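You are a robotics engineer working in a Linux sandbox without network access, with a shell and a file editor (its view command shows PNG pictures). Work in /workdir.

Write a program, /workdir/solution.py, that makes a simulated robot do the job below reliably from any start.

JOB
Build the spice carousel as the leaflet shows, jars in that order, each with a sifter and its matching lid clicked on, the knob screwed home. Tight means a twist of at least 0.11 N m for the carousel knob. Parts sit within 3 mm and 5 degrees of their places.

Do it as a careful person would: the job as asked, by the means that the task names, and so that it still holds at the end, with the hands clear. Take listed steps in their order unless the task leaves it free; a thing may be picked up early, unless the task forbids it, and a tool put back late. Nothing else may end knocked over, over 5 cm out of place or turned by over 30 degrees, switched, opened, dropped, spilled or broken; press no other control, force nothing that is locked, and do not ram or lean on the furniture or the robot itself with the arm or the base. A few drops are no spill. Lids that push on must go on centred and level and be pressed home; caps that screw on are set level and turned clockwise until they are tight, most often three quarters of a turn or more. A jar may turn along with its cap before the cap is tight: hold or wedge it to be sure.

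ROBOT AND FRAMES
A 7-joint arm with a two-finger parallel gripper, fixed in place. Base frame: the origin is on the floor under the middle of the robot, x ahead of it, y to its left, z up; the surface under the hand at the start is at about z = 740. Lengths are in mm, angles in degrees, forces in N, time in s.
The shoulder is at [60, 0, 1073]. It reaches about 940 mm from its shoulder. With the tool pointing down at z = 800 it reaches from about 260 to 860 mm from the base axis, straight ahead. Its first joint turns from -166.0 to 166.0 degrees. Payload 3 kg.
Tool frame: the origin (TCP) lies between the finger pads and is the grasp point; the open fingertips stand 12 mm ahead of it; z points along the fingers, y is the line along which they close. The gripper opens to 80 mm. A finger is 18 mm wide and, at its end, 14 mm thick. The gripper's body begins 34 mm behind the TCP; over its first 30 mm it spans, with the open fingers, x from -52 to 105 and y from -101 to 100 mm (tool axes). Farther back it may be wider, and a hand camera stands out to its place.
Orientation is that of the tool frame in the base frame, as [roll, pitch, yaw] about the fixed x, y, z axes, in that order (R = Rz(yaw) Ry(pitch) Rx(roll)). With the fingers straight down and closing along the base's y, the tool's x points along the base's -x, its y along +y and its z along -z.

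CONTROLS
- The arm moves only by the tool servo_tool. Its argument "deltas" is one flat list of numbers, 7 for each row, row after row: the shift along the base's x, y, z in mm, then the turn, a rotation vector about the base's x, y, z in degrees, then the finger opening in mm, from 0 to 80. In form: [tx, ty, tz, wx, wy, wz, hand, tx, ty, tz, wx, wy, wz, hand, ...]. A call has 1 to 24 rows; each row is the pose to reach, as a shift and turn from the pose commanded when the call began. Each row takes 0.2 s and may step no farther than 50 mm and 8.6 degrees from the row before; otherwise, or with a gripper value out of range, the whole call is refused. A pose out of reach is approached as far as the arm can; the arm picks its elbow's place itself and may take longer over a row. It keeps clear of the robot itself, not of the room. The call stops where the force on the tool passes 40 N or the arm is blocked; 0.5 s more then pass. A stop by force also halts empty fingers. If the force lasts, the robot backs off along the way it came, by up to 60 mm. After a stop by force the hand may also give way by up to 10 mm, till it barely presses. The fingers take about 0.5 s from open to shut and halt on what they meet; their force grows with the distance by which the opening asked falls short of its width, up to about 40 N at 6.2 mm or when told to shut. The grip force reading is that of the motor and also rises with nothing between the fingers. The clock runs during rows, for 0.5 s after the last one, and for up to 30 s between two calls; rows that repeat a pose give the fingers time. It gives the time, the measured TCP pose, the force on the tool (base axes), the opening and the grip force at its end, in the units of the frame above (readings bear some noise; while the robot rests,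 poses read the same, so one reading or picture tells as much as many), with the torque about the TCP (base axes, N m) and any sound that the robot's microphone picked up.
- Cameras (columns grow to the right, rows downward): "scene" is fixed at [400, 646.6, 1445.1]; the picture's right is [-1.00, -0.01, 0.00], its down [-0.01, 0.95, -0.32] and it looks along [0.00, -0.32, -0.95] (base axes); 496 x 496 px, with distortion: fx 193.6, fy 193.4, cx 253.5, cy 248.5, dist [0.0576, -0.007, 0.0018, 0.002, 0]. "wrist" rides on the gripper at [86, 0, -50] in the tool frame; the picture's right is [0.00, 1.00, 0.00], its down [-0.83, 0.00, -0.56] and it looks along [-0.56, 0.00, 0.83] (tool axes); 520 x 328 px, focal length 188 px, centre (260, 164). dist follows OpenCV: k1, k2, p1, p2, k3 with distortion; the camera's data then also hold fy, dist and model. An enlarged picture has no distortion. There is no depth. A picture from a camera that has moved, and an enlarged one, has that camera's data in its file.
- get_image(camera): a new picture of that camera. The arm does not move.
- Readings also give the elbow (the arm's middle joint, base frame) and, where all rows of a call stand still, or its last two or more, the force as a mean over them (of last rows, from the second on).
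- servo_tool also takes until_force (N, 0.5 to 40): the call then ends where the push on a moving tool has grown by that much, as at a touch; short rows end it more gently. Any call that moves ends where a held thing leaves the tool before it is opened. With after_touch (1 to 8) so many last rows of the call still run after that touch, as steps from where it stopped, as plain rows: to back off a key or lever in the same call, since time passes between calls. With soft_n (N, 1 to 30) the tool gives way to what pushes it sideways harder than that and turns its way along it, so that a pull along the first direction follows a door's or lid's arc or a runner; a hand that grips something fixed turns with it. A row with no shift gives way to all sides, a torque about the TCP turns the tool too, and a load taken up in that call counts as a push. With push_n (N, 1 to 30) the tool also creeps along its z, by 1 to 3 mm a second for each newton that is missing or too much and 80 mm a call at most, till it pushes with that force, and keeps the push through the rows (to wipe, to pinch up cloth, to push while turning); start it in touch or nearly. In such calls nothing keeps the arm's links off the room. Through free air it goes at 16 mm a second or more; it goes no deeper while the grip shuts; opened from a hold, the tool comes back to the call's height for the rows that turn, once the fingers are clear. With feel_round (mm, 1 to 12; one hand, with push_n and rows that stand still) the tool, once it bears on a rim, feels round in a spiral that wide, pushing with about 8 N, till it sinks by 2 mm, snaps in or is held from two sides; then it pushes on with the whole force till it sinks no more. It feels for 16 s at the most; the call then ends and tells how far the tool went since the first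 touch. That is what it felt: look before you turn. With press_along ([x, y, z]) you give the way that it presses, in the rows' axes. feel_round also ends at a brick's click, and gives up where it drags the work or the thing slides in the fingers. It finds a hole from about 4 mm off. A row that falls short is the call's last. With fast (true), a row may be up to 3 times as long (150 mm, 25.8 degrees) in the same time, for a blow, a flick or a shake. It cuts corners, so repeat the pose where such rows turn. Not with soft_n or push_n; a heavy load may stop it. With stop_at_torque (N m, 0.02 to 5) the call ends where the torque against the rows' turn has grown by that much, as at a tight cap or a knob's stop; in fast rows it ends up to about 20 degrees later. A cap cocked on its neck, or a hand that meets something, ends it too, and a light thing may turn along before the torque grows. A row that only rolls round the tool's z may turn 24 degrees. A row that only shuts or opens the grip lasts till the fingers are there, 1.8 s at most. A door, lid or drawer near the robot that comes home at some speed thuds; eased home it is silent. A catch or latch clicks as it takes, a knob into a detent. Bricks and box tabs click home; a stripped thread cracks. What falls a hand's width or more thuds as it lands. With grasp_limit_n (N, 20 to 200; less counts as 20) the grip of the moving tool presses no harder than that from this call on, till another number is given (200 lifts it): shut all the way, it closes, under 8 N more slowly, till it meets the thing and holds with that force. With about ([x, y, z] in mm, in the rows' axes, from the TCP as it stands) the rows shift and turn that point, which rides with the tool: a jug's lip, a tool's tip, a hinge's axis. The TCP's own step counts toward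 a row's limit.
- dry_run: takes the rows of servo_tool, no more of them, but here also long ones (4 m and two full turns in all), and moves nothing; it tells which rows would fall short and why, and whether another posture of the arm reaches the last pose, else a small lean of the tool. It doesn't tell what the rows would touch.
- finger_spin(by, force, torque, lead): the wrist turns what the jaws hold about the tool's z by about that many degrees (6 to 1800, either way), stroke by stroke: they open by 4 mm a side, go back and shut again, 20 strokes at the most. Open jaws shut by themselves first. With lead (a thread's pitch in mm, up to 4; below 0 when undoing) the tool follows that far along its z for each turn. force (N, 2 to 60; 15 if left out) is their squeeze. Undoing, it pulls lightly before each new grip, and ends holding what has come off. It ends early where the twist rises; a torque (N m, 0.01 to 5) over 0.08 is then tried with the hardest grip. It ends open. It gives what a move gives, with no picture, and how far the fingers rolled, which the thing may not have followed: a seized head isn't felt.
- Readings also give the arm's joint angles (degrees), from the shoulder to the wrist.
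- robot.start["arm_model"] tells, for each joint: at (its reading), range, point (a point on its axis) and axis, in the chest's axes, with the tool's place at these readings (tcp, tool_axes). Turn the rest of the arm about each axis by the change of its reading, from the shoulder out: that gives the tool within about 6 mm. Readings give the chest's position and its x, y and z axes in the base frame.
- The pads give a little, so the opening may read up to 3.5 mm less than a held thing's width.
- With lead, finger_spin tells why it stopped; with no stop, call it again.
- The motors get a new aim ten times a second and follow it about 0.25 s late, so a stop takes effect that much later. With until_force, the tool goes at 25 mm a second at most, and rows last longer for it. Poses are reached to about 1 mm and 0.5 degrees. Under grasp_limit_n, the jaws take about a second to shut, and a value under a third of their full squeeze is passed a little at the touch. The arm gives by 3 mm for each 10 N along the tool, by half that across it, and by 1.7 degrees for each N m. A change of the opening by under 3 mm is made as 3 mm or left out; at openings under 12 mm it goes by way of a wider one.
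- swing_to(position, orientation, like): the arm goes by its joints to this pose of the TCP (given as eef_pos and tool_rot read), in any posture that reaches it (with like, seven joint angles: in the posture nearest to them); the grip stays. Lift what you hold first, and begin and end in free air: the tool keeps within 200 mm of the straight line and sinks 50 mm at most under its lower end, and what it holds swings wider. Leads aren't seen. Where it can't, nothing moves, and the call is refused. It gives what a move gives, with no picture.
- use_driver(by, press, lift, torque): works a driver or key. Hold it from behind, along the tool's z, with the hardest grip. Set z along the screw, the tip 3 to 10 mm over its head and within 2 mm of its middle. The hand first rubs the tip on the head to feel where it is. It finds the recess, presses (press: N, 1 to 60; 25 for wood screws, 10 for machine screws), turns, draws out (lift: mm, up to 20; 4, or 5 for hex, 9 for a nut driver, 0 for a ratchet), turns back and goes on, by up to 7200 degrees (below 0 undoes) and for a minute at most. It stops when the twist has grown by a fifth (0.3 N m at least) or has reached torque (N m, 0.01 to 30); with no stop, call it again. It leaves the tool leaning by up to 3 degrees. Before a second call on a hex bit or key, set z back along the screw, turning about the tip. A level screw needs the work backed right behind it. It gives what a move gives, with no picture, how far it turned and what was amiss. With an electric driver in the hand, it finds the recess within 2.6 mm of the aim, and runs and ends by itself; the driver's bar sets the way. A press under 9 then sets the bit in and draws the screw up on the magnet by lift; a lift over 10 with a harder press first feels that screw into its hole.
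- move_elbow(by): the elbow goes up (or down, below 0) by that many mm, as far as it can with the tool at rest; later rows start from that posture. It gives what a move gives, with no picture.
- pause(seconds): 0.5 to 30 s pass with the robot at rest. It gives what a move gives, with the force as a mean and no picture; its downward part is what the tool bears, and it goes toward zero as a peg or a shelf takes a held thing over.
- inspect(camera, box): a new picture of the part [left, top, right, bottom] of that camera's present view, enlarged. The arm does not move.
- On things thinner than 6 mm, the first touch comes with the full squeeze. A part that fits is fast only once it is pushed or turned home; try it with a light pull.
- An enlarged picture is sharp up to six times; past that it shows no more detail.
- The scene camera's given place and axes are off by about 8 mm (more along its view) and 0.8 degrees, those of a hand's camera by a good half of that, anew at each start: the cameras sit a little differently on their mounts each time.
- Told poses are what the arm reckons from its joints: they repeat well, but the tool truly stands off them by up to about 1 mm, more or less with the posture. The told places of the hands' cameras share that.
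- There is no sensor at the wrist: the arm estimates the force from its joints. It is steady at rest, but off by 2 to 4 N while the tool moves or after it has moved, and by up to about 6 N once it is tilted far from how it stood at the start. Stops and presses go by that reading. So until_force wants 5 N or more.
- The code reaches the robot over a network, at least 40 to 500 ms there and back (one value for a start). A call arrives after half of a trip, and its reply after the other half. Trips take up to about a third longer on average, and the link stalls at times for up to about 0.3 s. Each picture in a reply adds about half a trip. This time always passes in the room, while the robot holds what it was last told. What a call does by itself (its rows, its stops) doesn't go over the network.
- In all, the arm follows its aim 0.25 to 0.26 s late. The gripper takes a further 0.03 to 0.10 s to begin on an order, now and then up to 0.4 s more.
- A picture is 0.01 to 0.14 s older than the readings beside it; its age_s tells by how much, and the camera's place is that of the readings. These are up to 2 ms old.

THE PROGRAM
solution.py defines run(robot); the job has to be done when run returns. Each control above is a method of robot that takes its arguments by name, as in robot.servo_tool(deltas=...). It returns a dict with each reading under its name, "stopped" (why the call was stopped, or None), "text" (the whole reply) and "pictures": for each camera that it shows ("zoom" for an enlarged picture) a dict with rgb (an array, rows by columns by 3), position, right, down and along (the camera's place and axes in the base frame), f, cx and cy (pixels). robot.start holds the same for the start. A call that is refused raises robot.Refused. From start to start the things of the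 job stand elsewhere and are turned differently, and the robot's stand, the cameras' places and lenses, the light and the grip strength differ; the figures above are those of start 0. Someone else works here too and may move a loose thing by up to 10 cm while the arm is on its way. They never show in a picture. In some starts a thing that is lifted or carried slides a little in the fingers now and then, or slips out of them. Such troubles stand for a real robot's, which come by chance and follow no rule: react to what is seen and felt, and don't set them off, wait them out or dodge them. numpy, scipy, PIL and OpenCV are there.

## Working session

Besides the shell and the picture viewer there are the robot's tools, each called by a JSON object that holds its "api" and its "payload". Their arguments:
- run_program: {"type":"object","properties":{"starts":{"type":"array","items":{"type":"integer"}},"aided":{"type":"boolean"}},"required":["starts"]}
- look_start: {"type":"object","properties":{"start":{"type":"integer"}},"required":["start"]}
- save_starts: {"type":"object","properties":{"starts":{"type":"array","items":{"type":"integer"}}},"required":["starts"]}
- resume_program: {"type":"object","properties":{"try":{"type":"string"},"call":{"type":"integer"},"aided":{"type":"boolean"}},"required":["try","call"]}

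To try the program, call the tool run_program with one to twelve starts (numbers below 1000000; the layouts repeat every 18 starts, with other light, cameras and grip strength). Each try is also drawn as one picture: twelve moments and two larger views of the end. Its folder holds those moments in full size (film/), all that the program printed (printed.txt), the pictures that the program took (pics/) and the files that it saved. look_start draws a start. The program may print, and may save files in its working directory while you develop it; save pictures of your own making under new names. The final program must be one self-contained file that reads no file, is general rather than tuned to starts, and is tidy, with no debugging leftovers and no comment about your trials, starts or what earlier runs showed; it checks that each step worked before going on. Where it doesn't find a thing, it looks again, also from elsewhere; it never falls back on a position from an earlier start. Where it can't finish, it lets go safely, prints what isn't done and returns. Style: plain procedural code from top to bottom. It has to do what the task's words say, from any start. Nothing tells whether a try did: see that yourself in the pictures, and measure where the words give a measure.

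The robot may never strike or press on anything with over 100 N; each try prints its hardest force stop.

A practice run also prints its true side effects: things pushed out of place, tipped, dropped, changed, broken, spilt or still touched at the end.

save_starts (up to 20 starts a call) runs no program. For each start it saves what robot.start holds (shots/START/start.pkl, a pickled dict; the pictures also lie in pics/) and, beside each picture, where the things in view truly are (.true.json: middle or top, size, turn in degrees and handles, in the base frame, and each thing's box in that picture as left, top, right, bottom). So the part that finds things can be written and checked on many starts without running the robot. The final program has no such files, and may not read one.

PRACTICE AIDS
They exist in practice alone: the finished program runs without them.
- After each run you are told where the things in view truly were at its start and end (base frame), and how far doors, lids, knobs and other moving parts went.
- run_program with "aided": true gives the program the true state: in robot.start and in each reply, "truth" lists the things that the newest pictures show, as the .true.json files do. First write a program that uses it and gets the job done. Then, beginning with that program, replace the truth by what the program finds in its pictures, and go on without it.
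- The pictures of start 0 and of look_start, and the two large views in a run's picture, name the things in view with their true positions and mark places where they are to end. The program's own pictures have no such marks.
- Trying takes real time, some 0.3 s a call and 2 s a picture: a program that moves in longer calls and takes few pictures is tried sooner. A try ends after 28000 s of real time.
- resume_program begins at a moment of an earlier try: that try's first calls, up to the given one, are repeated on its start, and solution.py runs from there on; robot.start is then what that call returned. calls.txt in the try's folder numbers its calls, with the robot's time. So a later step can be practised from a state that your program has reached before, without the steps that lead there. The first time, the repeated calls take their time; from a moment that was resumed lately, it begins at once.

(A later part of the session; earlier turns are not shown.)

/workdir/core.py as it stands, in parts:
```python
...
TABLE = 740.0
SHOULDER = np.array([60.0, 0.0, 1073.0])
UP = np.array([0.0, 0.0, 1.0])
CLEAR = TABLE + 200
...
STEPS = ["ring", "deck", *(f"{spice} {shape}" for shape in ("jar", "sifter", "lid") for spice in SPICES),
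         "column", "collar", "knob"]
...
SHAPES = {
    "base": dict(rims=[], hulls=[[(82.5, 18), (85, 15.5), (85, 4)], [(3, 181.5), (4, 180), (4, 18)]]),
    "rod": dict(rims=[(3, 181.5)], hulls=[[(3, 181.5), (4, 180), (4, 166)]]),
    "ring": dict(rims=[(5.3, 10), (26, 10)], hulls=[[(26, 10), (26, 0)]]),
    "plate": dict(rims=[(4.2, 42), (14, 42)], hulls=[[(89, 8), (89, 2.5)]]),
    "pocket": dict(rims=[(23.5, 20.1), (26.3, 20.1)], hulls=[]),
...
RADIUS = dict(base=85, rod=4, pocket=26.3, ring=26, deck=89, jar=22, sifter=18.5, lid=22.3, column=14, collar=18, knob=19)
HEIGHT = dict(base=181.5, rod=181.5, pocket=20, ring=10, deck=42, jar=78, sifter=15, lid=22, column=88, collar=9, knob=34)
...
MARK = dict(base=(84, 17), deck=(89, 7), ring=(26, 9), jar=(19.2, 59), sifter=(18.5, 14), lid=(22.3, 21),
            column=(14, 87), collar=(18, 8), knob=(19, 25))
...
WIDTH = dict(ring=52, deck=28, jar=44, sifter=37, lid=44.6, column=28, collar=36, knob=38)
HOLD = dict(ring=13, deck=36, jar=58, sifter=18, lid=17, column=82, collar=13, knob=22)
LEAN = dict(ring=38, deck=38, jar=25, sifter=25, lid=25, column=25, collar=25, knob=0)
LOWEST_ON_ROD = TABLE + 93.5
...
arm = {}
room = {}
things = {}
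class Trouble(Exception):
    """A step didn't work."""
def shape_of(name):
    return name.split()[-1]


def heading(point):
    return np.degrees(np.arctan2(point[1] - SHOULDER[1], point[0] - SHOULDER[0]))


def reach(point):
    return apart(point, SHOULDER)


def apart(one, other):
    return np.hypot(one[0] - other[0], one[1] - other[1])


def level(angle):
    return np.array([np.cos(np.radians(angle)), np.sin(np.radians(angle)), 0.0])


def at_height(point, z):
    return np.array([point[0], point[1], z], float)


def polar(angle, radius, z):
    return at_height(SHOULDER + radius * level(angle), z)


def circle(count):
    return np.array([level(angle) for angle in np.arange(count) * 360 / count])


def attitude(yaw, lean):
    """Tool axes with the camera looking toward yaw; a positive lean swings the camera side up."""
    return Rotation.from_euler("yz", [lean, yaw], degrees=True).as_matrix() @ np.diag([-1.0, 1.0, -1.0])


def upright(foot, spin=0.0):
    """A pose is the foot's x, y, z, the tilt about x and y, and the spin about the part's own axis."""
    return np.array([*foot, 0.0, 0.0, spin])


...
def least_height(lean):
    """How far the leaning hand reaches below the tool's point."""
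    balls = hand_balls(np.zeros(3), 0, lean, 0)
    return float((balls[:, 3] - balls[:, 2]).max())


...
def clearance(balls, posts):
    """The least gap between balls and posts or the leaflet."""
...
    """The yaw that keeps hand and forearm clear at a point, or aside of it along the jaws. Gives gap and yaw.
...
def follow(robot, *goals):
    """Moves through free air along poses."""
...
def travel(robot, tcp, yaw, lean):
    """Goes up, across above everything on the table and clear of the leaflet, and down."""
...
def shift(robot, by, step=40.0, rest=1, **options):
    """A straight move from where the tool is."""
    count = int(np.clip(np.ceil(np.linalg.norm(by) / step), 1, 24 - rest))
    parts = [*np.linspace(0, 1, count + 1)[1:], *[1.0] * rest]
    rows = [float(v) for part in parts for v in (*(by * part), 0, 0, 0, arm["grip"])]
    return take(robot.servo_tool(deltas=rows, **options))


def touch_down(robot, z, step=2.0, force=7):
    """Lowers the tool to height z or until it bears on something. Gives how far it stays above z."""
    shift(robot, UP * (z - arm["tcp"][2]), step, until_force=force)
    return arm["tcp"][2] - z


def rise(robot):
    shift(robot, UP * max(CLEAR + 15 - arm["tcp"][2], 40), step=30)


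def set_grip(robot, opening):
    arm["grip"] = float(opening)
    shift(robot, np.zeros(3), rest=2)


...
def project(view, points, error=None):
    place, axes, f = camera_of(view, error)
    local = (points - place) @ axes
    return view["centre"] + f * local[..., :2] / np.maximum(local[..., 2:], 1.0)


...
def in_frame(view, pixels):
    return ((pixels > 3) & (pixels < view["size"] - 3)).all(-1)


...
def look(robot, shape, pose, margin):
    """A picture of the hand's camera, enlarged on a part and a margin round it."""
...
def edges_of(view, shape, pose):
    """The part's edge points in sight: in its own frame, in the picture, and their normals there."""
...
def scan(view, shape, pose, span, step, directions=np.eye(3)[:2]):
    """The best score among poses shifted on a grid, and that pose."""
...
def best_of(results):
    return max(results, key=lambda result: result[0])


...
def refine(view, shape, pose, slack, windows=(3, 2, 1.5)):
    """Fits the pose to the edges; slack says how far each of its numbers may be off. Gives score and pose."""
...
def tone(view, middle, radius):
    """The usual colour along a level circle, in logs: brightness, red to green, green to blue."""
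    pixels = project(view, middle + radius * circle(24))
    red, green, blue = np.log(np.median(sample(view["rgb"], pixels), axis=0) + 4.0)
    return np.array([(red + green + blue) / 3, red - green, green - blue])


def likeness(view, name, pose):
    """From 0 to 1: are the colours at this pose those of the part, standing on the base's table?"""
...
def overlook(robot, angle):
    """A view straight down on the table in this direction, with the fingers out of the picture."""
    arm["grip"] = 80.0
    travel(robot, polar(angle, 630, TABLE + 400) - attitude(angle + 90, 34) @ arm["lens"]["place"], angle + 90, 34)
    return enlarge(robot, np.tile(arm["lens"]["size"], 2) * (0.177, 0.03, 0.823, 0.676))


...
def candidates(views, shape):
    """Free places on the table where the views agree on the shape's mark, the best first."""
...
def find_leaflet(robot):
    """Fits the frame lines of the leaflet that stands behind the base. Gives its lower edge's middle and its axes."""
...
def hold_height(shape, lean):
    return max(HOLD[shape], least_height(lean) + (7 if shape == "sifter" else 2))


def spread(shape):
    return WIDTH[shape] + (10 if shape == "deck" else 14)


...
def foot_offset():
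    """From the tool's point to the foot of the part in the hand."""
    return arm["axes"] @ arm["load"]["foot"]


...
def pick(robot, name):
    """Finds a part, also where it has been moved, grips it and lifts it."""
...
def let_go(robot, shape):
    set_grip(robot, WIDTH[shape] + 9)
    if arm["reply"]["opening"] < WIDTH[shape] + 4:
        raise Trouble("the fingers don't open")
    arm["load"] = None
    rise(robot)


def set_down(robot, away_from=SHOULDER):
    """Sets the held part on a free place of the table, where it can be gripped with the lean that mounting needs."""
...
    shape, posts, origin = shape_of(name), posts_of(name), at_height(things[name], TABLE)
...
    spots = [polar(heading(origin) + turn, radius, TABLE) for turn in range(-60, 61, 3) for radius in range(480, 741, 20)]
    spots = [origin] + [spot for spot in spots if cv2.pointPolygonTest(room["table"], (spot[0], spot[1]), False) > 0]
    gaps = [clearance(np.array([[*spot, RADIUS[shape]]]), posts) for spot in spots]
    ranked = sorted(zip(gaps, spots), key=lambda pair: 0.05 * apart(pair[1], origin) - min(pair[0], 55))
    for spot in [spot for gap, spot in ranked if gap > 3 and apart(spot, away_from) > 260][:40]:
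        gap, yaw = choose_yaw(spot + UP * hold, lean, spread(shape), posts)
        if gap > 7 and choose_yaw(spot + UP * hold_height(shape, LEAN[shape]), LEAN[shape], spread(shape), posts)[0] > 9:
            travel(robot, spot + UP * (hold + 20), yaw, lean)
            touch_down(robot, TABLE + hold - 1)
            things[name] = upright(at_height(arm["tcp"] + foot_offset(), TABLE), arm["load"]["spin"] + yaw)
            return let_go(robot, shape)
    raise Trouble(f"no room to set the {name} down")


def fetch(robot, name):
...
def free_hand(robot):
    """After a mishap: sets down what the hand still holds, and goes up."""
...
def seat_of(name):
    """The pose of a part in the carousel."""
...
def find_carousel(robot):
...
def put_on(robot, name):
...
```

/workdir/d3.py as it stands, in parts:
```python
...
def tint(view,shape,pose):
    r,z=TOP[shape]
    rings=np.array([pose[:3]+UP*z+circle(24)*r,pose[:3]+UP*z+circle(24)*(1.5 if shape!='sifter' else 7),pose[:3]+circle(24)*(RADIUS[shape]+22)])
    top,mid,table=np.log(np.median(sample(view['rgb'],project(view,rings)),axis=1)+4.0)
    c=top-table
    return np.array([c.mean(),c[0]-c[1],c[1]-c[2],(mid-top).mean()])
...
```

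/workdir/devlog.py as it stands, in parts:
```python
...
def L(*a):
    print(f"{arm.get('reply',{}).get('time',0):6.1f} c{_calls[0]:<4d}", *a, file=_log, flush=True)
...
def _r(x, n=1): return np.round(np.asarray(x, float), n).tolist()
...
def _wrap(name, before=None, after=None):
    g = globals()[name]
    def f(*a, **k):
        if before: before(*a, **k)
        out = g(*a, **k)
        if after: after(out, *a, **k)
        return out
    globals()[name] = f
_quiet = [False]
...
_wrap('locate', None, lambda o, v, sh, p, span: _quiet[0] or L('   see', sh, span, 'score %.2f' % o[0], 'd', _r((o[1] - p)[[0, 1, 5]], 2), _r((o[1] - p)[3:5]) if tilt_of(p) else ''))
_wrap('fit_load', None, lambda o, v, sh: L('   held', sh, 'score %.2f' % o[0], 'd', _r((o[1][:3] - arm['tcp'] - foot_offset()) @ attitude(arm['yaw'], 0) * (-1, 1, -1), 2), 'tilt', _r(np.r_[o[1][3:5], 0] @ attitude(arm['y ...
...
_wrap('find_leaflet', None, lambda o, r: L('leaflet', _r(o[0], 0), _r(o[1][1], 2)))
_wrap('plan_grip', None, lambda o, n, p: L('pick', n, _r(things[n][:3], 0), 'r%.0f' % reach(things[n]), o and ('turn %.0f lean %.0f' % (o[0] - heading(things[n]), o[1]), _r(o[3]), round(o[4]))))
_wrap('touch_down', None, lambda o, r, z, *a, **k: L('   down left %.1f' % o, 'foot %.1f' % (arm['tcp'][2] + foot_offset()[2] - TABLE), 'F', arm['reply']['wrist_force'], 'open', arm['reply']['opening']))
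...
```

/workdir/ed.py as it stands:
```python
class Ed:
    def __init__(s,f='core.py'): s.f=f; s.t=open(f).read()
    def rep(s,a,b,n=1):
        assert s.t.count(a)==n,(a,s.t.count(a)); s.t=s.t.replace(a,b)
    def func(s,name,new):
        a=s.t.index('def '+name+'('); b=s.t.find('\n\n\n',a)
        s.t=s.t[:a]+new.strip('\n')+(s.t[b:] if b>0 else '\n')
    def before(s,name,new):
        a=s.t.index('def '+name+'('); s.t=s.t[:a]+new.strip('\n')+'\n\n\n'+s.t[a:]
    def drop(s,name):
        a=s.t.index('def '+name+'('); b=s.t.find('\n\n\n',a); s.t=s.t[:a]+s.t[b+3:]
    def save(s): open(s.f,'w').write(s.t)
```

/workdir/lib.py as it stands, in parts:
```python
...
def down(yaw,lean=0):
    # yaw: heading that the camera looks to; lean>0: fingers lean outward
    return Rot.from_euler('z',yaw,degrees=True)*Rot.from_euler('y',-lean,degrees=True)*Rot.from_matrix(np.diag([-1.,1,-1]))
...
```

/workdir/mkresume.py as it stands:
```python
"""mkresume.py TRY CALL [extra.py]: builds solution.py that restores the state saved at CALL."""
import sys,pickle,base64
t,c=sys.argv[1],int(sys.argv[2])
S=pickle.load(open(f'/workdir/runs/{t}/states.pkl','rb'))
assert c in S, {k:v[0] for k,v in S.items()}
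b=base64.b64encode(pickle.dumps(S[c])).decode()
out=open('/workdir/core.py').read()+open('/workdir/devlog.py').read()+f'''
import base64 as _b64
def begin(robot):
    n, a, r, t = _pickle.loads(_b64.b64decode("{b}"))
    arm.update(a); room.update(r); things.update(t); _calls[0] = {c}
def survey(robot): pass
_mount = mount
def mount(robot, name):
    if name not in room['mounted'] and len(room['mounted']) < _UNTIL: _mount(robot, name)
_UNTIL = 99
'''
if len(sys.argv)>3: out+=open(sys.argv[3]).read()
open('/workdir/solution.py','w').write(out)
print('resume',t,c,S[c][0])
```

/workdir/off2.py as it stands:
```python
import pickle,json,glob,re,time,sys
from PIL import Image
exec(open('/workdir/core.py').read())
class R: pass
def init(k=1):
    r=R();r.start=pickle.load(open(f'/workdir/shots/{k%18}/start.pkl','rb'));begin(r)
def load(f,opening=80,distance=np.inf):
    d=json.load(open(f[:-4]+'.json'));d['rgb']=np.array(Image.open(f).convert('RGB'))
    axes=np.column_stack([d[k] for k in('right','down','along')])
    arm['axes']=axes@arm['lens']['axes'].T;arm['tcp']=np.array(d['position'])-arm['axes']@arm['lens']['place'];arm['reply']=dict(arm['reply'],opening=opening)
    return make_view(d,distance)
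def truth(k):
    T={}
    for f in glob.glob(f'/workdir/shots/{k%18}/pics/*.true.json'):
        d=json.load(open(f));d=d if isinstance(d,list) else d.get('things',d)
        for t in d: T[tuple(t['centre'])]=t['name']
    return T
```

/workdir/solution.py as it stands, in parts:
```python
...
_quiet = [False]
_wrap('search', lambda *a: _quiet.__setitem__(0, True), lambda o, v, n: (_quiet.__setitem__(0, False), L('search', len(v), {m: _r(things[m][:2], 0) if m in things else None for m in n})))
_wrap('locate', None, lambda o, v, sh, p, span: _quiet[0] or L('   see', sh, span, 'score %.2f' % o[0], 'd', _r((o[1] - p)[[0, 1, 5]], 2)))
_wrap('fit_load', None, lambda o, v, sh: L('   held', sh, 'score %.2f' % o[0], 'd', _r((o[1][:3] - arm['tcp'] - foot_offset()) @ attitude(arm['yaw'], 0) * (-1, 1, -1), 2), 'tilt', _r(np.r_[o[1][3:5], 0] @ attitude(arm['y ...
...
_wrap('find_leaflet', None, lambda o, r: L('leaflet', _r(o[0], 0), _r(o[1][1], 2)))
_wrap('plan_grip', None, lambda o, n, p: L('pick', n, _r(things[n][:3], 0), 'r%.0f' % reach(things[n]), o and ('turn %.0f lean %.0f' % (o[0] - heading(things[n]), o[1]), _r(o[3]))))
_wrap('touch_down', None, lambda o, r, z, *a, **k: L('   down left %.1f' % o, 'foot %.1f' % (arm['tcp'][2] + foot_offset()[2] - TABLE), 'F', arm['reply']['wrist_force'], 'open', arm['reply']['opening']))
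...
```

View /workdir/v/a.png

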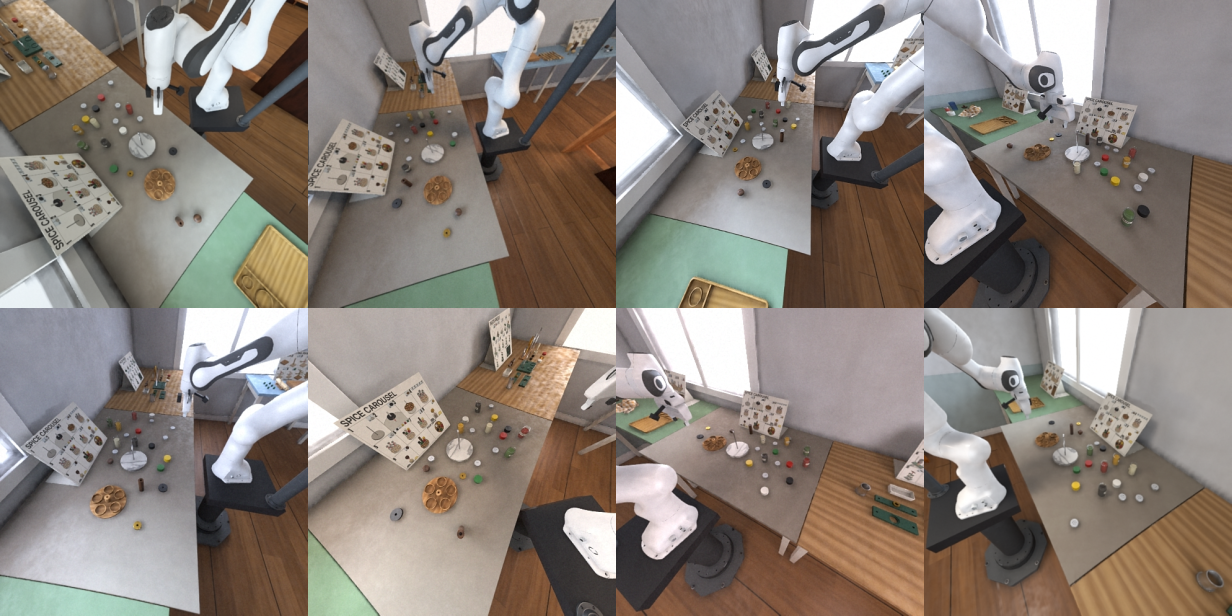

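```bash
cd /workdir && cp core.py core_v2.py && cat > e1.py <<'EOF'
from ed import Ed
e=Ed()
e.rep('''POCKET_CIRCLE = 58.0
''','''POCKET_CIRCLE = 58.0
# The tilts at which a part may come to rest after a fall.
FALLEN = dict(jar=(90,), column=(90,), lid=(90, 180), sifter=(62, 90, 180), knob=(57, 90, 180), ring=(90,), collar=(90,))
''')
e.rep('''GOOD_MATCH, FAIR_MATCH = 0.35, 0.27''','''SURE_MATCH, GOOD_MATCH, FAIR_MATCH = 0.5, 0.35, 0.27''')
e.rep('''# The share of a part's edges that must show: where it is searched for, and where it is expected.''',
'''# The share of a part's edges that must show: to end a search, to count in one, and where it is expected.''')
e.rep('''hulls=[[(17.4, 15), (18.5, 13.6), (18.5, 6.5)]]),''','''hulls=[[(17.4, 15), (18.5, 13.6), (18.5, 6.5)], [(15, 6.5), (15, 0)]]),''')

# pose helpers move up
e.drop('upright'); e.drop('turn_of')
e.rep('''# ---------------------------------------------------------------- choosing a posture
''','''def upright(foot, spin=0.0):
    """A pose is the foot's x, y, z, the tilt about x and y, and the spin about the part's own axis."""
    return np.array([*foot, 0.0, 0.0, spin])


def resting(shape, spot, tilt, direction):
    """The pose of a part on the table with its middle over a spot and its top tilted toward a direction."""
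    if not tilt:
        return upright(at_height(spot, TABLE))
    sine, cosine = np.sin(np.radians(tilt)), np.cos(np.radians(tilt))
    lowest = min(z * cosine - r * abs(sine) for hull in SHAPES[shape]["hulls"] for r, z in hull)
    foot = at_height(spot, TABLE - lowest) - level(direction) * sine * HEIGHT[shape] / 2
    return np.r_[foot, tilt * level(direction + 90)[:2], 0]


def tilt_of(pose):
    return np.hypot(pose[3], pose[4])


def turn_of(pose):
    return (Rotation.from_rotvec([pose[3], pose[4], 0], degrees=True)
            * Rotation.from_euler("z", pose[5], degrees=True)).as_matrix()


def on_axis(pose, height):
    return pose[:3] + turn_of(pose)[:, 2] * height


def hoops(shape, pose, margin=0.0):
    """Points round a part's foot and top, on a cylinder that holds it."""
    ring = circle(12) * (RADIUS[shape] + margin)
    return pose[:3] + np.vstack([ring + UP * 160 * (shape == "rod"), ring + UP * HEIGHT[shape]]) @ turn_of(pose).T


# ---------------------------------------------------------------- choosing a posture
''')
e.func('posts_of','''
def posts_of(*without):
    """The known things as upright posts (x, y, radius, top)."""
    posts = []
    for name, pose in things.items():
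        shape = shape_of(name)
        tiers = dict(base=[(85, 18), (4, 181.5)], deck=[(89, 20), (14, 42)]).get(shape, [(RADIUS[shape], HEIGHT[shape])])
        if name in without:
            continue
        if tilt_of(pose):
            top = hoops(shape, pose)[:, 2].max()
            posts += [(*on_axis(pose, z)[:2], RADIUS[shape], top) for z in np.linspace(0, HEIGHT[shape], 4)]
        else:
            posts += [(pose[0], pose[1], radius, pose[2] + z) for radius, z in tiers]
    return np.reshape(posts, (-1, 4))
''')
e.rep('''def choose_yaw(point, lean, opening, posts, aside=0.0, beyond=0.0, enough=18.0):''','''def choose_yaw(point, lean, opening, posts, aside=0.0, beyond=0.0, enough=18.0, only=None):''')
e.rep('''    for yaw in heading(point) + np.arange(-105, 203, 7.5):
''','''    turns = np.arange(-105, 203, 7.5) if only is None else np.array([(only - heading(point) + 130) % 360 - 130])
    for yaw in heading(point) + turns:
''')
e.rep('''    z = CLEAR + max(15, -foot_offset()[2] if arm["load"] else 0)
''','''    z = CLEAR + max(15, np.linalg.norm(foot_offset()) if arm["load"] else 0)
''')
e.rep('''        inward = [(polar(heading(p), np.clip(reach(p), 480, 640), p[2]), *turn) for p, *turn in (first, last)]
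''','''        inward = [(polar(heading(p), np.clip(reach(p), 480, 640), p[2]), turn, np.clip(slant, 0, 38))
                  for p, turn, slant in (first, last)]
''')
e.rep('''    ring = circle(12) * (RADIUS[shape] + margin)
    points = pose[:3] + np.vstack([ring + UP * 160 * (shape == "rod"), ring + UP * (HEIGHT[shape] + 3)])
    lens, size''','''    points = hoops(shape, pose, margin)
    points = np.vstack([points, points + turn_of(pose)[:, 2] * 3, points - turn_of(pose)[:, 2] * 3])
    lens, size''')
e.func('locate','''
def locate(view, shape, pose, span):
    """Finds a part whose height is known, within span of a guess. Gives score and pose."""
    pixel = np.linalg.norm(on_axis(pose, HEIGHT[shape]) - view["place"]) / view["f"]
    step = max(1.5 * pixel, span / 45)
    pose = scan(view, "plate" if shape == "deck" else shape, pose, span, step)[1]
    spins = np.arange(-36, 36, 1.5) if shape == "deck" else [0]
    pose = best_of(scan(view, shape, pose + upright(np.zeros(3), spin), 2 * step, 0.7 * pixel) for spin in spins)[1]
    play = 6 * (0 < tilt_of(pose) < 150)
    return refine(view, shape, pose, [20, 20, 0, play, play, 10 * (shape == "deck")])
''')
e.rep('''    top, middle = (tone(view, pose[:3] + UP * MARK[shape][1], radius) for radius in (9, 2.5))
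    table = tone(view, pose[:3], RADIUS[shape] + 22)
''','''    centre = on_axis(pose, HEIGHT[shape] / 2 if tilt_of(pose) else MARK[shape][1])
    top, middle = (tone(view, centre, radius) for radius in (9, 2.5))
    table = tone(view, at_height(centre, TABLE), RADIUS[shape] + 22)
    if tilt_of(pose):
        tint[[0, 3]] = np.nan
''')
e.func('is_free','''
def is_free(pose, shape):
    """Is the pose clear of the known things?"""
    if tilt_of(pose):
        return clearance(np.array([[*on_axis(pose, HEIGHT[shape] / 2), 10]]), posts_of()) > 0
    return clearance(np.array([[*pose[:3], RADIUS[shape]]]), posts_of()) > -8
''')
e.func('search','''
def sightings(views, names):
    """Where the views seem to show these parts standing: (score, name, pose), the best first."""
    options = []
    for shape in sorted({shape_of(name) for name in names}):
        for guess in candidates(views, shape)[:4 if RADIUS[shape] > 50 else 45]:
            body = guess[:3] + np.vstack([circle(8) * RADIUS[shape] + UP * z for z in (0, MARK[shape][1])])
            whole = [view for view in views if in_frame(view, project(view, body)).mean() > 0.8]
            whole = sorted(whole, key=lambda view: apart(view["place"], guess))[:2]
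            if not whole:
                continue
            pose = locate(whole[0], shape, guess, 6)[1]
            fits = [(*scan(view, shape, pose, 3, 0.75), view) for view in whole]
            for name in [name for name in names if shape_of(name) == shape]:
                scores = [score * likeness(view, name, seen) for score, seen, view in fits]
                options.append(((max(scores) + np.mean(scores)) / 2, name, pose))
    return sorted(options, key=lambda option: -option[0])


def fallen_poses(shape, spot):
    return [resting(shape, spot, tilt, direction) for tilt in FALLEN.get(shape, ())
            for direction in (range(0, 360, 6) if tilt < 180 else [0])]


def suspects(view, name):
    """The likeliest few places of a part in a view straight down, whether it stands or has fallen over."""
    shape, angle = shape_of(name), heading(view["place"])
    tiles = [polar(angle, radius, TABLE) + side * level(angle + 90) for radius in range(375, 900, 120) for side in (-60, 60)]
    fits = [scan(view, shape, pose, 60, 2) for tile in tiles for pose in fallen_poses(shape, tile)]
    fits = sorted(fits, key=lambda fit: -fit[0])[:150]
    fits = [(score * likeness(view, name, pose), pose) for score, pose in fits if is_free(pose, shape)]
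    fits += [(score, pose) for score, _, pose in sightings([view], [name])]
    spots = []
    for score, pose in sorted(fits, key=lambda fit: -fit[0]):
        middle = on_axis(pose, HEIGHT[shape] / 2)
        if score > 0.17 and all(apart(middle, spot) > 15 for spot in spots):
            spots.append(middle)
    return spots[:3]


def examine(robot, name, spot):
    """Enlarges a spot and tries each way in which the part may rest there. Gives score and pose."""
    shape, pose = shape_of(name), upright(at_height(spot, TABLE))
    view = look(robot, shape, pose, 45 if shape in ("jar", "column") else 25)
    rough = [scan(view, shape, guess, 14, 0.7) for guess in fallen_poses(shape, spot)]
    rough = [fit for fit in rough if tilt_of(fit[1]) > 150] + sorted(rough, key=lambda fit: -fit[0])[:12]
    fits = [locate(view, shape, pose, 14)] + [locate(view, shape, guess, 3) for _, guess in rough]
    score, pose = max(fits, key=lambda fit: (fit[0] - GOOD_MATCH) * len(edges_of(view, shape, fit[1])[0]))
    return score * likeness(view, name, pose) * is_free(pose, shape), pose
''')
e.func('find','''
def hunt(robot, name, first):
    """Looks for one part with enlarged pictures, ever farther from the first direction."""
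    low, high = max(min(room["headings"]) - 30, -150), min(max(room["headings"]) + 30, 150)
    angles = [angle for angle in first + np.arange(-300, 301, 12) if low <= angle <= high]
    best = 0.0, None
    for angle in sorted(angles, key=lambda angle: abs(angle - first)):
        spots = suspects(overlook(robot, angle), name)
        best = best_of([best] + [examine(robot, name, spot) for spot in spots])
        if best[0] > SURE_MATCH:
            break
    if best[0] < GOOD_MATCH:
        raise Trouble(f"not found: {name}")
    things[name] = best[1]


def find(robot, names, views):
    """Adds the parts to the known things. The best matches choose first; for the rest it looks anew."""
    options = sightings(views, names)
    for score, name, pose in options:
        if score > GOOD_MATCH and name not in things and is_free(pose, shape_of(name)):
            things[name] = pose
    for name in [name for name in names if name not in things]:
        hints = [heading(pose) for _, other, pose in options if other == name and is_free(pose, shape_of(name))]
        hunt(robot, name, hints[0] if hints else np.mean(room["headings"]))
''')
e.func('find_again','''
def find_again(robot, name):
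    """Finds a part that has been moved or has fallen."""
    last = things.pop(name)
    try:
        hunt(robot, name, heading(last))
    finally:
        things.setdefault(name, last)
''')
e.rep('''    further = aim + np.array([90, 105, -90, -105, *np.arange(-82.5, 83, 15)]) * side
    find(robot, ["base", "deck"], views, further)
''','''    find(robot, ["base", "deck"], views)
''')
e.rep('''    room["leaflet"] = find_leaflet(robot)
    find(robot, STEPS, views, further)
''','''    find_carousel(robot)
    room["leaflet"] = find_leaflet(robot)
    find(robot, [name for name in STEPS if name not in things], views)
''')

e.func('plan_grip','''
def plan_grip(name, posts):
    """How to get at a part: yaw, lean, opening, the way from its foot to the tool's point, and the turn to give it.

    Where room or reach are short the hand leans otherwise, stops a little short of the part, or
    stands aside of a low one, which the closing jaws then slide to their middle.
    """
    shape, foot, options = shape_of(name), things[name][:3], []
    if tilt_of(things[name]):
        return plan_righting(name, posts)
    leans = [LEAN[shape]] + [lean for lean in (25, 32, 38, 44, 50, 12, -12, -25) if lean != LEAN[shape]]
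    sides = [(0, aside) for aside in (-13, 13) if HEIGHT[shape] < 40 and WIDTH[shape] < 46]
    for short, aside in [(0, 0), (5, 0)] + sides:
        for lean in leans + [0] * (shape not in ("jar", "knob")):
            opening = 80.0 if aside else spread(shape)
            offset = UP * hold_height(shape, lean) - short * level(heading(foot))
            gap, yaw = choose_yaw(foot + offset, lean, opening, posts, aside)
            if gap > 0:
                options.append((gap, yaw, lean, opening, offset + aside * level(yaw + 90), 0.0))
            if gap > 6:
                return options[-1][1:]
    return best_of(options)[1:] if options else None


def plan_righting(name, posts):
    """A grip on a fallen part from which the hand can turn it upright, or onto its side if it is upside down."""
    shape, pose, options = shape_of(name), things[name], []
    tilt, direction = tilt_of(pose), np.degrees(np.arctan2(-pose[3], pose[4]))
    for lean in (55, -35, 45, -25, 35, -15):
        turn = np.copysign(90 if tilt > 150 else tilt, lean)
        along = HEIGHT[shape] - 10 if tilt > 150 else hold_height(shape, lean - turn)
        if least_height(lean - turn) + 1 > (RADIUS[shape] if tilt > 150 else min(along, HEIGHT[shape] + 6)):
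            continue
        tcp = on_axis(pose, along)
        tcp[2] = max(tcp[2], TABLE + least_height(lean) + 2)
        gap, yaw = choose_yaw(tcp, lean, spread(shape), posts, only=None if tilt > 150 else direction + 180 * (lean < 0))
        if gap > 0:
            options.append((min(gap, 8), yaw, lean, spread(shape), tcp - pose[:3], turn))
    return best_of(options)[1:] if options else None
''')
e.rep('''        yaw, lean, opening, offset = plan
''','''        yaw, lean, opening, offset, turn = plan
''')
e.rep('''        if apart(seen, known) > 5:
            continue

        arm["grip"] = opening
        follow(robot, (seen[:3] + offset + UP * max(12, HEIGHT[shape] + 24 - offset[2]), yaw, lean))
''','''        if apart(seen, known) > 5 or tilt_of(seen - known) > 5:
            continue

        arm["grip"], grasp = opening, seen[:3] + offset
        follow(robot, (at_height(grasp, max(grasp[2] + 12, hoops(shape, seen)[:, 2].max() + 24)), yaw, lean))
''')
e.rep('''                    arm["load"] = dict(name=name, foot=foot, spin=close[5] - yaw, lean=lean)
''','''                    arm["load"] = dict(name=name, foot=foot, spin=close[5] - yaw, lean=lean - turn,
                                       tilt=turn * (tilt_of(close) > 150))
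''')
e.rep('''    name, lean, hold = arm["load"]["name"], arm["load"]["lean"], -foot_offset()[2]
    shape, posts, origin = shape_of(name), posts_of(name), at_height(things[name], TABLE)
''','''    name, lean = arm["load"]["name"], arm["load"]["lean"]
    shape, posts, origin = shape_of(name), posts_of(name), at_height(things[name], TABLE)
    hold = resting(shape, origin, arm["load"]["tilt"], 0)[2] - TABLE - attitude(0, lean)[2] @ arm["load"]["foot"]
''')
e.func('fetch','''
def fetch(robot, name):
    """Takes a part with the lean that mounting it needs; one that is hard to get at or has fallen is first set down anew."""
    for _ in range(6):
        pick(robot, name)
        fallen = tilt_of(things[name]) > 0
        if arm["load"]["lean"] == LEAN[shape_of(name)] and not fallen:
            return
        set_down(robot)
        if fallen:
            find_again(robot, name)
    raise Trouble(f"no fitting grip on the {name}")
''')
e.rep('''    for _ in range(3):
        if arm["tcp"][2] > floor + (3 if floor > LOWEST_ON_ROD else 8):
            touch_down(robot, floor, step=5, force=9)
''','''    stops = 0
    while stops < 2 and arm["tcp"][2] > floor + (3 if floor > LOWEST_ON_ROD else 8):
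        stops += touch_down(robot, max(floor, arm["tcp"][2] - 45), force=9) > 3
''')
e.func('in_place','''
def in_place(robot, name):
    """Looks whether the part sits in its place, if need be once more after finding the carousel anew."""
    shape = shape_of(name)
    arm["grip"] = 80.0
    shift(robot, UP * max(0, seat_of(name)[2] + HOLD[shape] + 70 - arm["tcp"][2]), rest=2)
    for again in (False, True):
        if again:
            find_carousel(robot)
        seat = seat_of(name)
        score, pose = locate(look(robot, shape, seat, 14), shape, seat, 9)
        if score > FAIR_MATCH and apart(pose, seat) < 8:
            things[name] = pose
            return True
    return False
''')
e.func('mount','''
def mount(robot, name):
    for _ in range(5):
        try:
            put_on(robot, name)
            finished = True
        except Trouble as trouble:
            print(f"{name}: {trouble}")
            free_hand(robot)
            find_carousel(robot)
            finished = shape_of(name) not in ("lid", "knob")
        if apart(things[name], seat_of(name)) > 15 or not in_place(robot, name):
            find_again(robot, name)
        elif finished:
            return room["mounted"].append(name)
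    raise Trouble(f"the {name} can't be mounted")
''')
e.rep('''        print(f"Stopped: {trouble}. Not done: {', '.join(left)}.")
        free_hand(robot)
''','''        print(f"Stopped: {trouble}. Not done: {', '.join(left)}.")
        give_up(robot)
''')
e.before('run','''
def give_up(robot):
    """Leaves the hand empty and clear. A part that can't be carried off is lowered where it is."""
    try:
        free_hand(robot)
    except (Trouble, robot.Refused):
        if arm["load"]:
            touch_down(robot, TABLE - foot_offset()[2], step=10)
            set_grip(robot, spread(shape_of(arm["load"]["name"])))
        rise(robot)
''')
e.save()
EOF
python3 e1.py && python3 - <<'EOF'
import re
t=open('/workdir/devlog.py').read()
a=t.index("_wrap('search'"); b=t.index('\n',a)
t=t[:a]+'''_wrap('sightings', lambda *a: _quiet.__setitem__(0, True), lambda o, v, n: _quiet.__setitem__(0, False))
_wrap('find', None, lambda o, r, n, v: L('found', {m: _r(things[m][:2], 0) for m in n}))
_wrap('suspects', None, lambda o, v, n: L('suspects', n, '%.0f' % heading(v['place']), [_r(s[:2], 0) for s in o]))
_wrap('examine', lambda *a: _quiet.__setitem__(0, True), lambda o, r, n, s: (_quiet.__setitem__(0, False), L('   examine', n, 'score %.2f' % o[0], _r(o[1][:5], 0), 'tilt %.0f' % tilt_of(o[1]))))'''+t[b:]
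t=t.replace("_r(o[3]))))","_r(o[3]), round(o[4]))))").replace("'d', _r((o[1] - p)[[0, 1, 5]], 2)))","'d', _r((o[1] - p)[[0, 1, 5]], 2), _r((o[1] - p)[3:5]) if tilt_of(p) else ''))")
open('/workdir/devlog.py','w').write(t)
EOF
cat > f2.py <<'EOF'
exec(open('/workdir/off2.py').read())
init(1)
print([(l,round(least_height(l),1)) for l in (-55,-45,-40,-35,-25,-15,35,45,55,60,65,70,75,80)])
for name,tilt in (('sage jar',90),('sage lid',90),('sage lid',180),('sage sifter',180),('knob',57),('column',90)):
    print(name,tilt)
    for r in (380,450,520,600,680,750,800,850):
        line=''
        for d in (range(0,360,20) if tilt<180 else [0]):
            things.clear(); things[name]=resting(shape_of(name),polar(0,r,TABLE),tilt,d)
            p=plan_grip(name,posts_of(name))
            line+='%4s'%(p[1] if p else '.')
        print('  ',r,line)
EOF
OMP_NUM_THREADS=1 python3 f2.py
```

```text
[(-55, 53.8), (-45, 34.0), (-40, 24.0), (-35, 15.0), (-25, 14.7), (-15, 13.9), (35, 15.0), (45, 14.8), (55, 14.3), (60, 18.6), (65, 24.8), (70, 30.9), (75, 36.7), (80, 42.4)]
sage jar 90
   380   55  55  55  55  55  55  55   .   . -15 -15 -25  55  55  55  55  55  55
   450   55  55  55  55  55  55  55  55  55 -15 -35 -35  55  55  55  55  55  55
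   520   55  55  55  55  55  55  55  55  55 -25 -35 -35  55  55  55  55  55  55
   600  -35 -35  55  55  55  55  55  55  55 -25 -35 -35  55  55  55  55  55 -35
   680  -15 -25   .  45  55  55  55  55  55 -35 -35 -35  55  55  55 -35 -25 -25
   750    .   .   .   .  35  55  55  55  55 -35 -35 -35  55  55 -35 -15   .   .
   800    .   .   .   .   . -35  55  55  55 -35 -35 -35  55 -35   .   .   .   .
   850    .   .   .   .   .   .   .  55  55  55 -35 -35   .   .   .   .   .   .
sage lid 90
   380   55  55  55  55  55  55  55   .  55   .   . -35  55  55  55  55  55  55
   450   55  55  55  55  55  55  55  55  55   . -35 -35  55  55  55  55  55  55
   520   55  55  55  55  55  55  55  55  55 -25 -35 -35  55  55  55  55  55  55
   600  -35 -35  55  55  55  55  55  55  55 -35 -35 -35  55  55  55  55  55 -35
   680    . -25   .   .  55  55  55  55  55 -35 -35 -35  55  55  55 -35 -35 -25
   750    .   .   .   .   .  55  55  55  55 -35 -35 -35  55  55 -35   .   .   .
   800    .   .   .   .   . -35  55  55  55  55 -35 -35  55 -35   .   .   .   .
   850    .   .   .   .   .   .   .  55  55  55 -35 -35   .   .   .   .   .   .
sage lid 180
   380   55
   450   55
   520   55
   600   55
   680   55
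   750   55
   800   55
   850   55
sage sifter 180
   380   55
   450   55
   520   55
   600   55
   680   55
   750   55
   800   55
   850   55
knob 57
   380   55  55  55  55  55  55  55  45  55 -15 -15 -35  55  55  55  55  55  55
   450   55  55  55  55  55  55  55  55  55 -15 -35 -35  55  55  55  55  55  55
   520   55  55  55  55  55  55  55  55  55 -25 -35 -35  55  55  55  55  55  55
   600  -35 -35  55  55  55  55  55  55  55 -35 -35 -35  55  55  55  55  55 -35
   680  -25 -25  35  45  55  55  55  55  55 -35 -35 -35  55  55  55 -35 -35 -25
   750    .   .   .   .  35  55  55  55  55 -35 -35 -35  55  55 -35 -15   .   .
   800    .   .   .   .   . -35  55  55  55  55 -35 -35  55 -35   .   .   .   .
   850    .   .   .   .   .   .   .  55  55  55 -35 -35   .   .   .   .   .   .
column 90
   380   55  55  55  55  55  55  55   .   .   .   . -25  55  55  55  55  55  55
   450   55  55  55  55  55  55  55  55  55 -15 -35 -35  55  55  55  55  55  55
   520   55  55  55  55  55  55  55  55  55 -25 -35 -35  55  55  55  55  55  55
   600  -35 -35  45  55  55  55  55  55  55 -25 -35 -35  55  55  55  55 -35 -35
   680  -15 -15   .  35  55  55  55  55  55 -35 -35 -35  55  55  55 -35 -25 -15
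   750    .   .   .   .   .  55  55  55  55 -35 -35 -35  55  55 -25   .   .   .
   800    .   .   .   .   . -35  55  55  55 -35 -35 -35  55 -35   .   .   .   .
   850    .   .   .   .   .   .  55  55  55  55 -35 -35  55   .   .   .   .   .
```

```bash
cd /workdir && cat > e2.py <<'EOF'
from ed import Ed
e=Ed()
e.func('plan_grip','''
def plan_grip(name, posts):
    """How to get at a part, or None: the hand's yaw, lean and opening, and the way from the foot to the tool's point.

    Where room or reach are short the hand leans otherwise, stops a little short of the part, or
    stands aside of a low one, which the closing jaws then slide to their middle.
    """
    shape, foot, options = shape_of(name), things[name][:3], []
    if tilt_of(things[name]):
        return plan_righting(shape, things[name], posts)
    leans = [LEAN[shape]] + [lean for lean in (25, 32, 38, 44, 50, 12, -12, -25) if lean != LEAN[shape]]
    sides = [(0, aside) for aside in (-13, 13) if HEIGHT[shape] < 40 and WIDTH[shape] < 46]
    for short, aside in [(0, 0), (5, 0)] + sides:
        for lean in leans + [0] * (shape not in ("jar", "knob")):
            opening = 80.0 if aside else spread(shape)
            offset = UP * hold_height(shape, lean) - short * level(heading(foot))
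            gap, yaw = choose_yaw(foot + offset, lean, opening, posts, aside)
            if gap > 0:
                offset += aside * level(yaw + 90)
                options.append((gap, dict(yaw=yaw, lean=lean, opening=opening, offset=offset, turn=0, tilt=0)))
            if gap > 6:
                return options[-1][1]
    return best_of(options)[1] if options else None
''')
e.func('plan_righting','''
def plan_righting(shape, pose, posts):
    """A grip on a fallen part, with the turn that the hand is to give it and the tilt that then remains.

    A part on its side is turned upright, and one that is upside down onto its side. If the arm
    can't do that from where the part lies, it only takes it elsewhere.
    """
    tilt, direction, options = tilt_of(pose), np.degrees(np.arctan2(-pose[3], pose[4])), []
    inverted = tilt > 150
    grips = [(lean, np.sign(lean), 90 if inverted else tilt) for lean in (55, -35, 45, -25, 35, -15)]
    for lean, sign, turn in grips + [(lean, sign, 0) for lean in (25, -25, 45, 10) for sign in (1, -1)]:
        needed = least_height(lean - sign * turn) + 1
        if turn and needed > (RADIUS[shape] if inverted else HEIGHT[shape] + 2):
            continue
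        tcp = on_axis(pose, max(HOLD[shape], needed) if turn and not inverted else HEIGHT[shape] / 2)
        tcp[2] = max(tcp[2], TABLE + least_height(lean) + 2)
        gap, yaw = choose_yaw(tcp, lean, spread(shape), posts, only=None if inverted else direction + 90 - 90 * sign)
        if gap > 0:
            plan = dict(yaw=yaw, lean=lean, opening=spread(shape), offset=tcp - pose[:3], turn=sign * turn, tilt=sign * (tilt - turn))
            options.append((min(gap, 8) + 5 * (turn > 0), plan))
    return best_of(options)[1] if options else None


def is_handy(shape, pose, posts):
    """Can a part be taken from there as its next step needs: to be righted, or to be mounted?"""
    if tilt_of(pose):
        plan = plan_righting(shape, pose, posts)
        return bool(plan and plan["turn"])
    return choose_yaw(pose[:3] + UP * hold_height(shape, LEAN[shape]), LEAN[shape], spread(shape), posts)[0] > 9
''')
e.rep('''        yaw, lean, opening, offset, turn = plan
''','''        yaw, lean, opening, offset = (plan[key] for key in ("yaw", "lean", "opening", "offset"))
''')
e.rep('''lean=lean - turn,
                                       tilt=turn * (tilt_of(close) > 150))
''','''lean=lean - plan["turn"], tilt=plan["tilt"])
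''')
e.func('set_down','''
def set_down(robot, away_from=SHOULDER):
    """Sets the held part on a free and handy place of the table."""
    name, foot, spin, lean, tilt = (arm["load"][key] for key in ("name", "foot", "spin", "lean", "tilt"))
    shape, posts, origin = shape_of(name), posts_of(name), at_height(things[name], TABLE)
    hold = resting(shape, origin, tilt, 0)[2] - TABLE - attitude(0, lean)[2] @ foot
    spots = [polar(heading(origin) + turn, radius, TABLE) for turn in range(-60, 61, 3) for radius in range(480, 741, 20)]
    spots = [origin] + [spot for spot in spots if cv2.pointPolygonTest(room["table"], (spot[0], spot[1]), False) > 0]
    gaps = [clearance(np.array([[*spot, RADIUS[shape] + HEIGHT[shape] / 2 * bool(tilt)]]), posts) for spot in spots]
    ranked = sorted(zip(gaps, spots), key=lambda pair: 0.05 * apart(pair[1], origin) - min(pair[0], 55))
    for spot in [spot for gap, spot in ranked if gap > 3 and apart(spot, away_from) > 260][:80]:
        gap, yaw = choose_yaw(spot + UP * hold, lean, spread(shape), posts)
        if gap > 7 and is_handy(shape, resting(shape, spot, tilt, yaw), posts):
            travel(robot, spot + UP * (hold + 20), yaw, lean)
            touch_down(robot, TABLE + hold - 1)
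            things[name] = upright(at_height(arm["tcp"] + foot_offset(), TABLE), spin + yaw)
            return let_go(robot, shape)
    raise Trouble(f"no room to set the {name} down")
''')
e.save()
t=open('/workdir/devlog.py').read()
t=t.replace("""o and ('turn %.0f lean %.0f' % (o[0] - heading(things[n]), o[1]), _r(o[3]), round(o[4]))""","""o and ('turn %.0f lean %.0f' % (o['yaw'] - heading(things[n]), o['lean']), _r(o['offset']), round(o['turn']), round(o['tilt']))""")
open('/workdir/devlog.py','w').write(t)
EOF
python3 e2.py && grep -n "plan_grip" devlog.py | cut -c1-250; sed -i "s/line+='%4s'%(p\[1\] if p else '.')/line+='%5s'%(str(p['lean'])+' c'[not p['turn']] if p else '. ')/" f2.py && OMP_NUM_THREADS=1 python3 f2.py | sed -n 2,19p; sed -i 's/arm.update(a); room.update(r)/arm.update(a); room.update(r)/' mkresume.py
cat > x1.py <<'EOF'

_m2 = mount
def mount(robot, name):
    if name == 'paprika jar' and name not in room['mounted']:
        find_again(robot, name)
    _m2(robot, name)
_UNTIL = 4
EOF
python3 mkresume.py 042_start65 114 x1.py
```

```text
44:_wrap('plan_grip', None, lambda o, n, p: L('pick', n, _r(things[n][:3], 0), 'r%.0f' % reach(things[n]), o and ('turn %.0f lean %.0f' % (o['yaw'] - heading(things[n]), o['lean']), _r(o['offset']), round(o['turn']), round(o['tilt']))))
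sage jar 90
   380   55   55   55   55   55   55   55   25c  25c -15  -15  -25   55   55   55   55   55   55 
   450   55   55   55   55   55   55   55   55   55  -15  -35  -35   55   55   55   55   55   55 
   520   55   55   55   55   55   55   55   55   55  -25  -35  -35   55   55   55   55   55   55 
   600  -35  -35   55   55   55   55   55   55   55  -25  -35  -35   55   55   55   55   55  -35 
   680  -15  -25   25c  45   55   55   55   55   55  -35  -35  -35   55   55   55  -35  -25  -25 
   750   25c -25c -25c  25c  35   55   55   55   55  -35  -35  -35   55   55  -35  -15   25c  25c
   800   25c -25c -25c  25c  25c -35   55   55   55  -35  -35  -35   55  -35   25c  25c  25c  25c
   850   25c -25c -25c   .    .    .    .   55   55   55  -35  -35    .    .    .    .   25c  25c
sage lid 90
   380   55   55   55   55   55   55   55   25c  55   25c  25c -35   55   55   55   55   55   55 
   450   55   55   55   55   55   55   55   55   55   25c -35  -35   55   55   55   55   55   55 
   520   55   55   55   55   55   55   55   55   55   25c -35  -35   55   55   55   55   55   55 
   600  -35  -35   55   55   55   55   55   55   55  -35  -35  -35   55   55   55   55   55  -35 
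   680   25c  25c  25c  25c  55   55   55   55   55  -35  -35  -35   55   55   55  -35  -35   25c
   750   25c -25c -25c  25c  25c  55   55   55   55  -35  -35  -35   55   55  -35   25c  25c  25c
   800   25c -25c -25c  25c  25c -35   55   55   55   55  -35  -35   55  -35   25c  25c  25c  25c
   850   25c -25c -25c   .    .    .    .   55   55   55  -35  -35    .    .    .    .   25c  25c
resume 042_start65 114 paprika jar
```

{"api": "resume_program", "payload": {"try": "042_start65", "call": 114}}

```text
start 65: the program ran to its end; ended at 906 s after 55 calls; force stops 0; side effects: none; picture: runs/043_start65/film.png
truly, at the start (base frame, mm): carousel base middle [569.0, 449.0, 831.0], turned 43.0 degrees; glide ring middle [287.0, 807.0, 745.0], turned -20.0 degrees; carousel deck middle [329.0, 602.0, 761.0], turned 146.0 degrees; carousel column middle [157.0, 527.0, 784.0], turned -37.0 degrees; brass carousel collar middle [395.0, 467.0, 744.0], turned -145.0 degrees; sage spice jar middle [463.0, 171.0, 779.0], turned -59.0 degrees; spice sifter middle [542.0, 629.0, 747.0], turned 78.0 degrees; paprika spice jar middle [580.0, 26.0, 779.0], turned -140.0 degrees; spice sifter middle [908.0, 122.0, 747.0], turned -101.0 degrees; turmeric spice jar middle [715.0, 409.0, 779.0], turned 47.0 degrees; spice sifter middle [450.0, 365.0, 747.0], turned 12.0 degrees; garlic spice jar middle [675.0, 225.0, 779.0], turned 58.0 degrees; spice sifter middle [701.0, 332.0, 747.0], turned 137.0 degrees; pepper spice jar middle [885.0, 240.0, 779.0], turned -179.0 degrees; spice sifter middle [511.0, 231.0, 747.0], turned 21.0 degrees; carousel knob middle [480.0, 659.0, 757.0], turned -142.0 degrees
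truly, at the end (base frame, mm): carousel base middle [569.0, 449.0, 831.0], turned 43.0 degrees; carousel deck middle [568.0, 449.0, 789.0], turned 144.0 degrees; carousel column middle [157.0, 527.0, 784.0], turned -37.0 degrees; brass carousel collar middle [395.0, 467.0, 744.0], turned -145.0 degrees; sage spice jar middle [625.0, 430.0, 815.0], turned 50.0 degrees; spice sifter middle [542.0, 629.0, 747.0], turned 78.0 degrees; paprika spice jar middle [540.0, -4.0, 762.0], turned -51.0 degrees; spice sifter middle [908.0, 122.0, 747.0], turned -101.0 degrees; turmeric spice jar middle [715.0, 409.0, 779.0], turned 47.0 degrees; spice sifter middle [450.0, 365.0, 747.0], turned 12.0 degrees; garlic spice jar middle [675.0, 225.0, 779.0], turned 58.0 degrees; spice sifter middle [701.0, 332.0, 747.0], turned 137.0 degrees; pepper spice jar middle [885.0, 240.0, 779.0], turned -179.0 degrees; spice sifter middle [511.0, 231.0, 747.0], turned 21.0 degrees; carousel knob middle [480.0, 659.0, 757.0], turned -142.0 degrees; green spice lid middle [356.0, 391.0, 751.0], turned 114.0 degrees
Stopped: not found: paprika jar. Not done: paprika jar, turmeric jar, garlic jar, pepper jar, sage sifter, paprika sifter, turmeric sifter, garlic sifter, pepper sifter, sage lid, paprika lid, turmeric lid, garlic lid, pepper lid, column, collar, knob.
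```

```bash
cd /workdir && head -24 runs/043_start65/log.txt | cut -c1-200; ls runs/043_start65/pics | head -20 | tr '\n' ' '
```

```text
 244.5 c116  suspects paprika jar 3 [[543.0, 13.0], [569.0, 14.0], [529.0, 7.0]]
 244.5 c117     examine paprika jar score 0.13 [519.0, 51.0, 762.0, 76.0, 46.0] tilt 89
 244.5 c118     examine paprika jar score 0.27 [521.0, -19.0, 762.0, -56.0, 71.0] tilt 91
 244.5 c119     examine paprika jar score 0.15 [518.0, 50.0, 762.0, 76.0, 47.0] tilt 90
 290.5 c121  suspects paprika jar -9 [[542.0, 14.0]]
 290.5 c122     examine paprika jar score 0.27 [521.0, -19.0, 762.0, -56.0, 71.0] tilt 91
 328.0 c124  suspects paprika jar 15 [[556.0, 10.0], [540.0, 16.0]]
 328.0 c125     examine paprika jar score 0.29 [520.0, -20.0, 762.0, -57.0, 72.0] tilt 92
 328.0 c126     examine paprika jar score 0.28 [519.0, -19.0, 762.0, -56.0, 73.0] tilt 92
 370.3 c128  suspects paprika jar -21 []
 405.4 c130  suspects paprika jar 27 [[563.0, 37.0]]
 405.4 c131     examine paprika jar score 0.15 [562.0, 41.0, 740.0, 0.0, 0.0] tilt 0
 445.1 c133  suspects paprika jar -33 []
 481.4 c135  suspects paprika jar 39 []
 519.6 c138  suspects paprika jar -45 []
 558.2 c141     elbow [41.0, 21.8, 26.9, 96.4, -42.8, 79.0, -59.6] -> [41.0, 21.8, 26.9, 96.3, -42.8, 79.1, -59.6] [-0.1, 0.2, 0.1]
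 559.4 c142  suspects paprika jar 51 []
 599.3 c145  suspects paprika jar -57 []
 638.3 c148     elbow [49.1, 23.0, 31.8, 95.8, -44.9, 80.3, -59.0] -> [70.0, 20.1, 6.7, 96.7, -36.3, 75.6, -63.5] [0.0, -0.2, -0.1]
 640.1 c149  suspects paprika jar 63 []
 672.6 c151  suspects paprika jar 75 []
 705.2 c153  suspects paprika jar 87 []
 737.7 c155  suspects paprika jar 99 []
 770.2 c157     elbow [99.7, 22.5, 28.7, 95.8, -43.8, 80.0, -59.3] -> [99.6, 22.5, 28.7, 95.8, -43.8, 80.1, -59.3] [0.1, 0.1, 0.0]
140_zoom.json 140_zoom.png 143_zoom.json 143_zoom.png 144_zoom.json 144_zoom.png 146_zoom.json 146_zoom.png 147_zoom.json 147_zoom.png 150_zoom.json 150_zoom.png 151_zoom.json 151_zoom.png 154_zoom.json 154_zoom.png 155_zoom.json 155_zoom.png 157_zoom.json 157_zoom.png 
```

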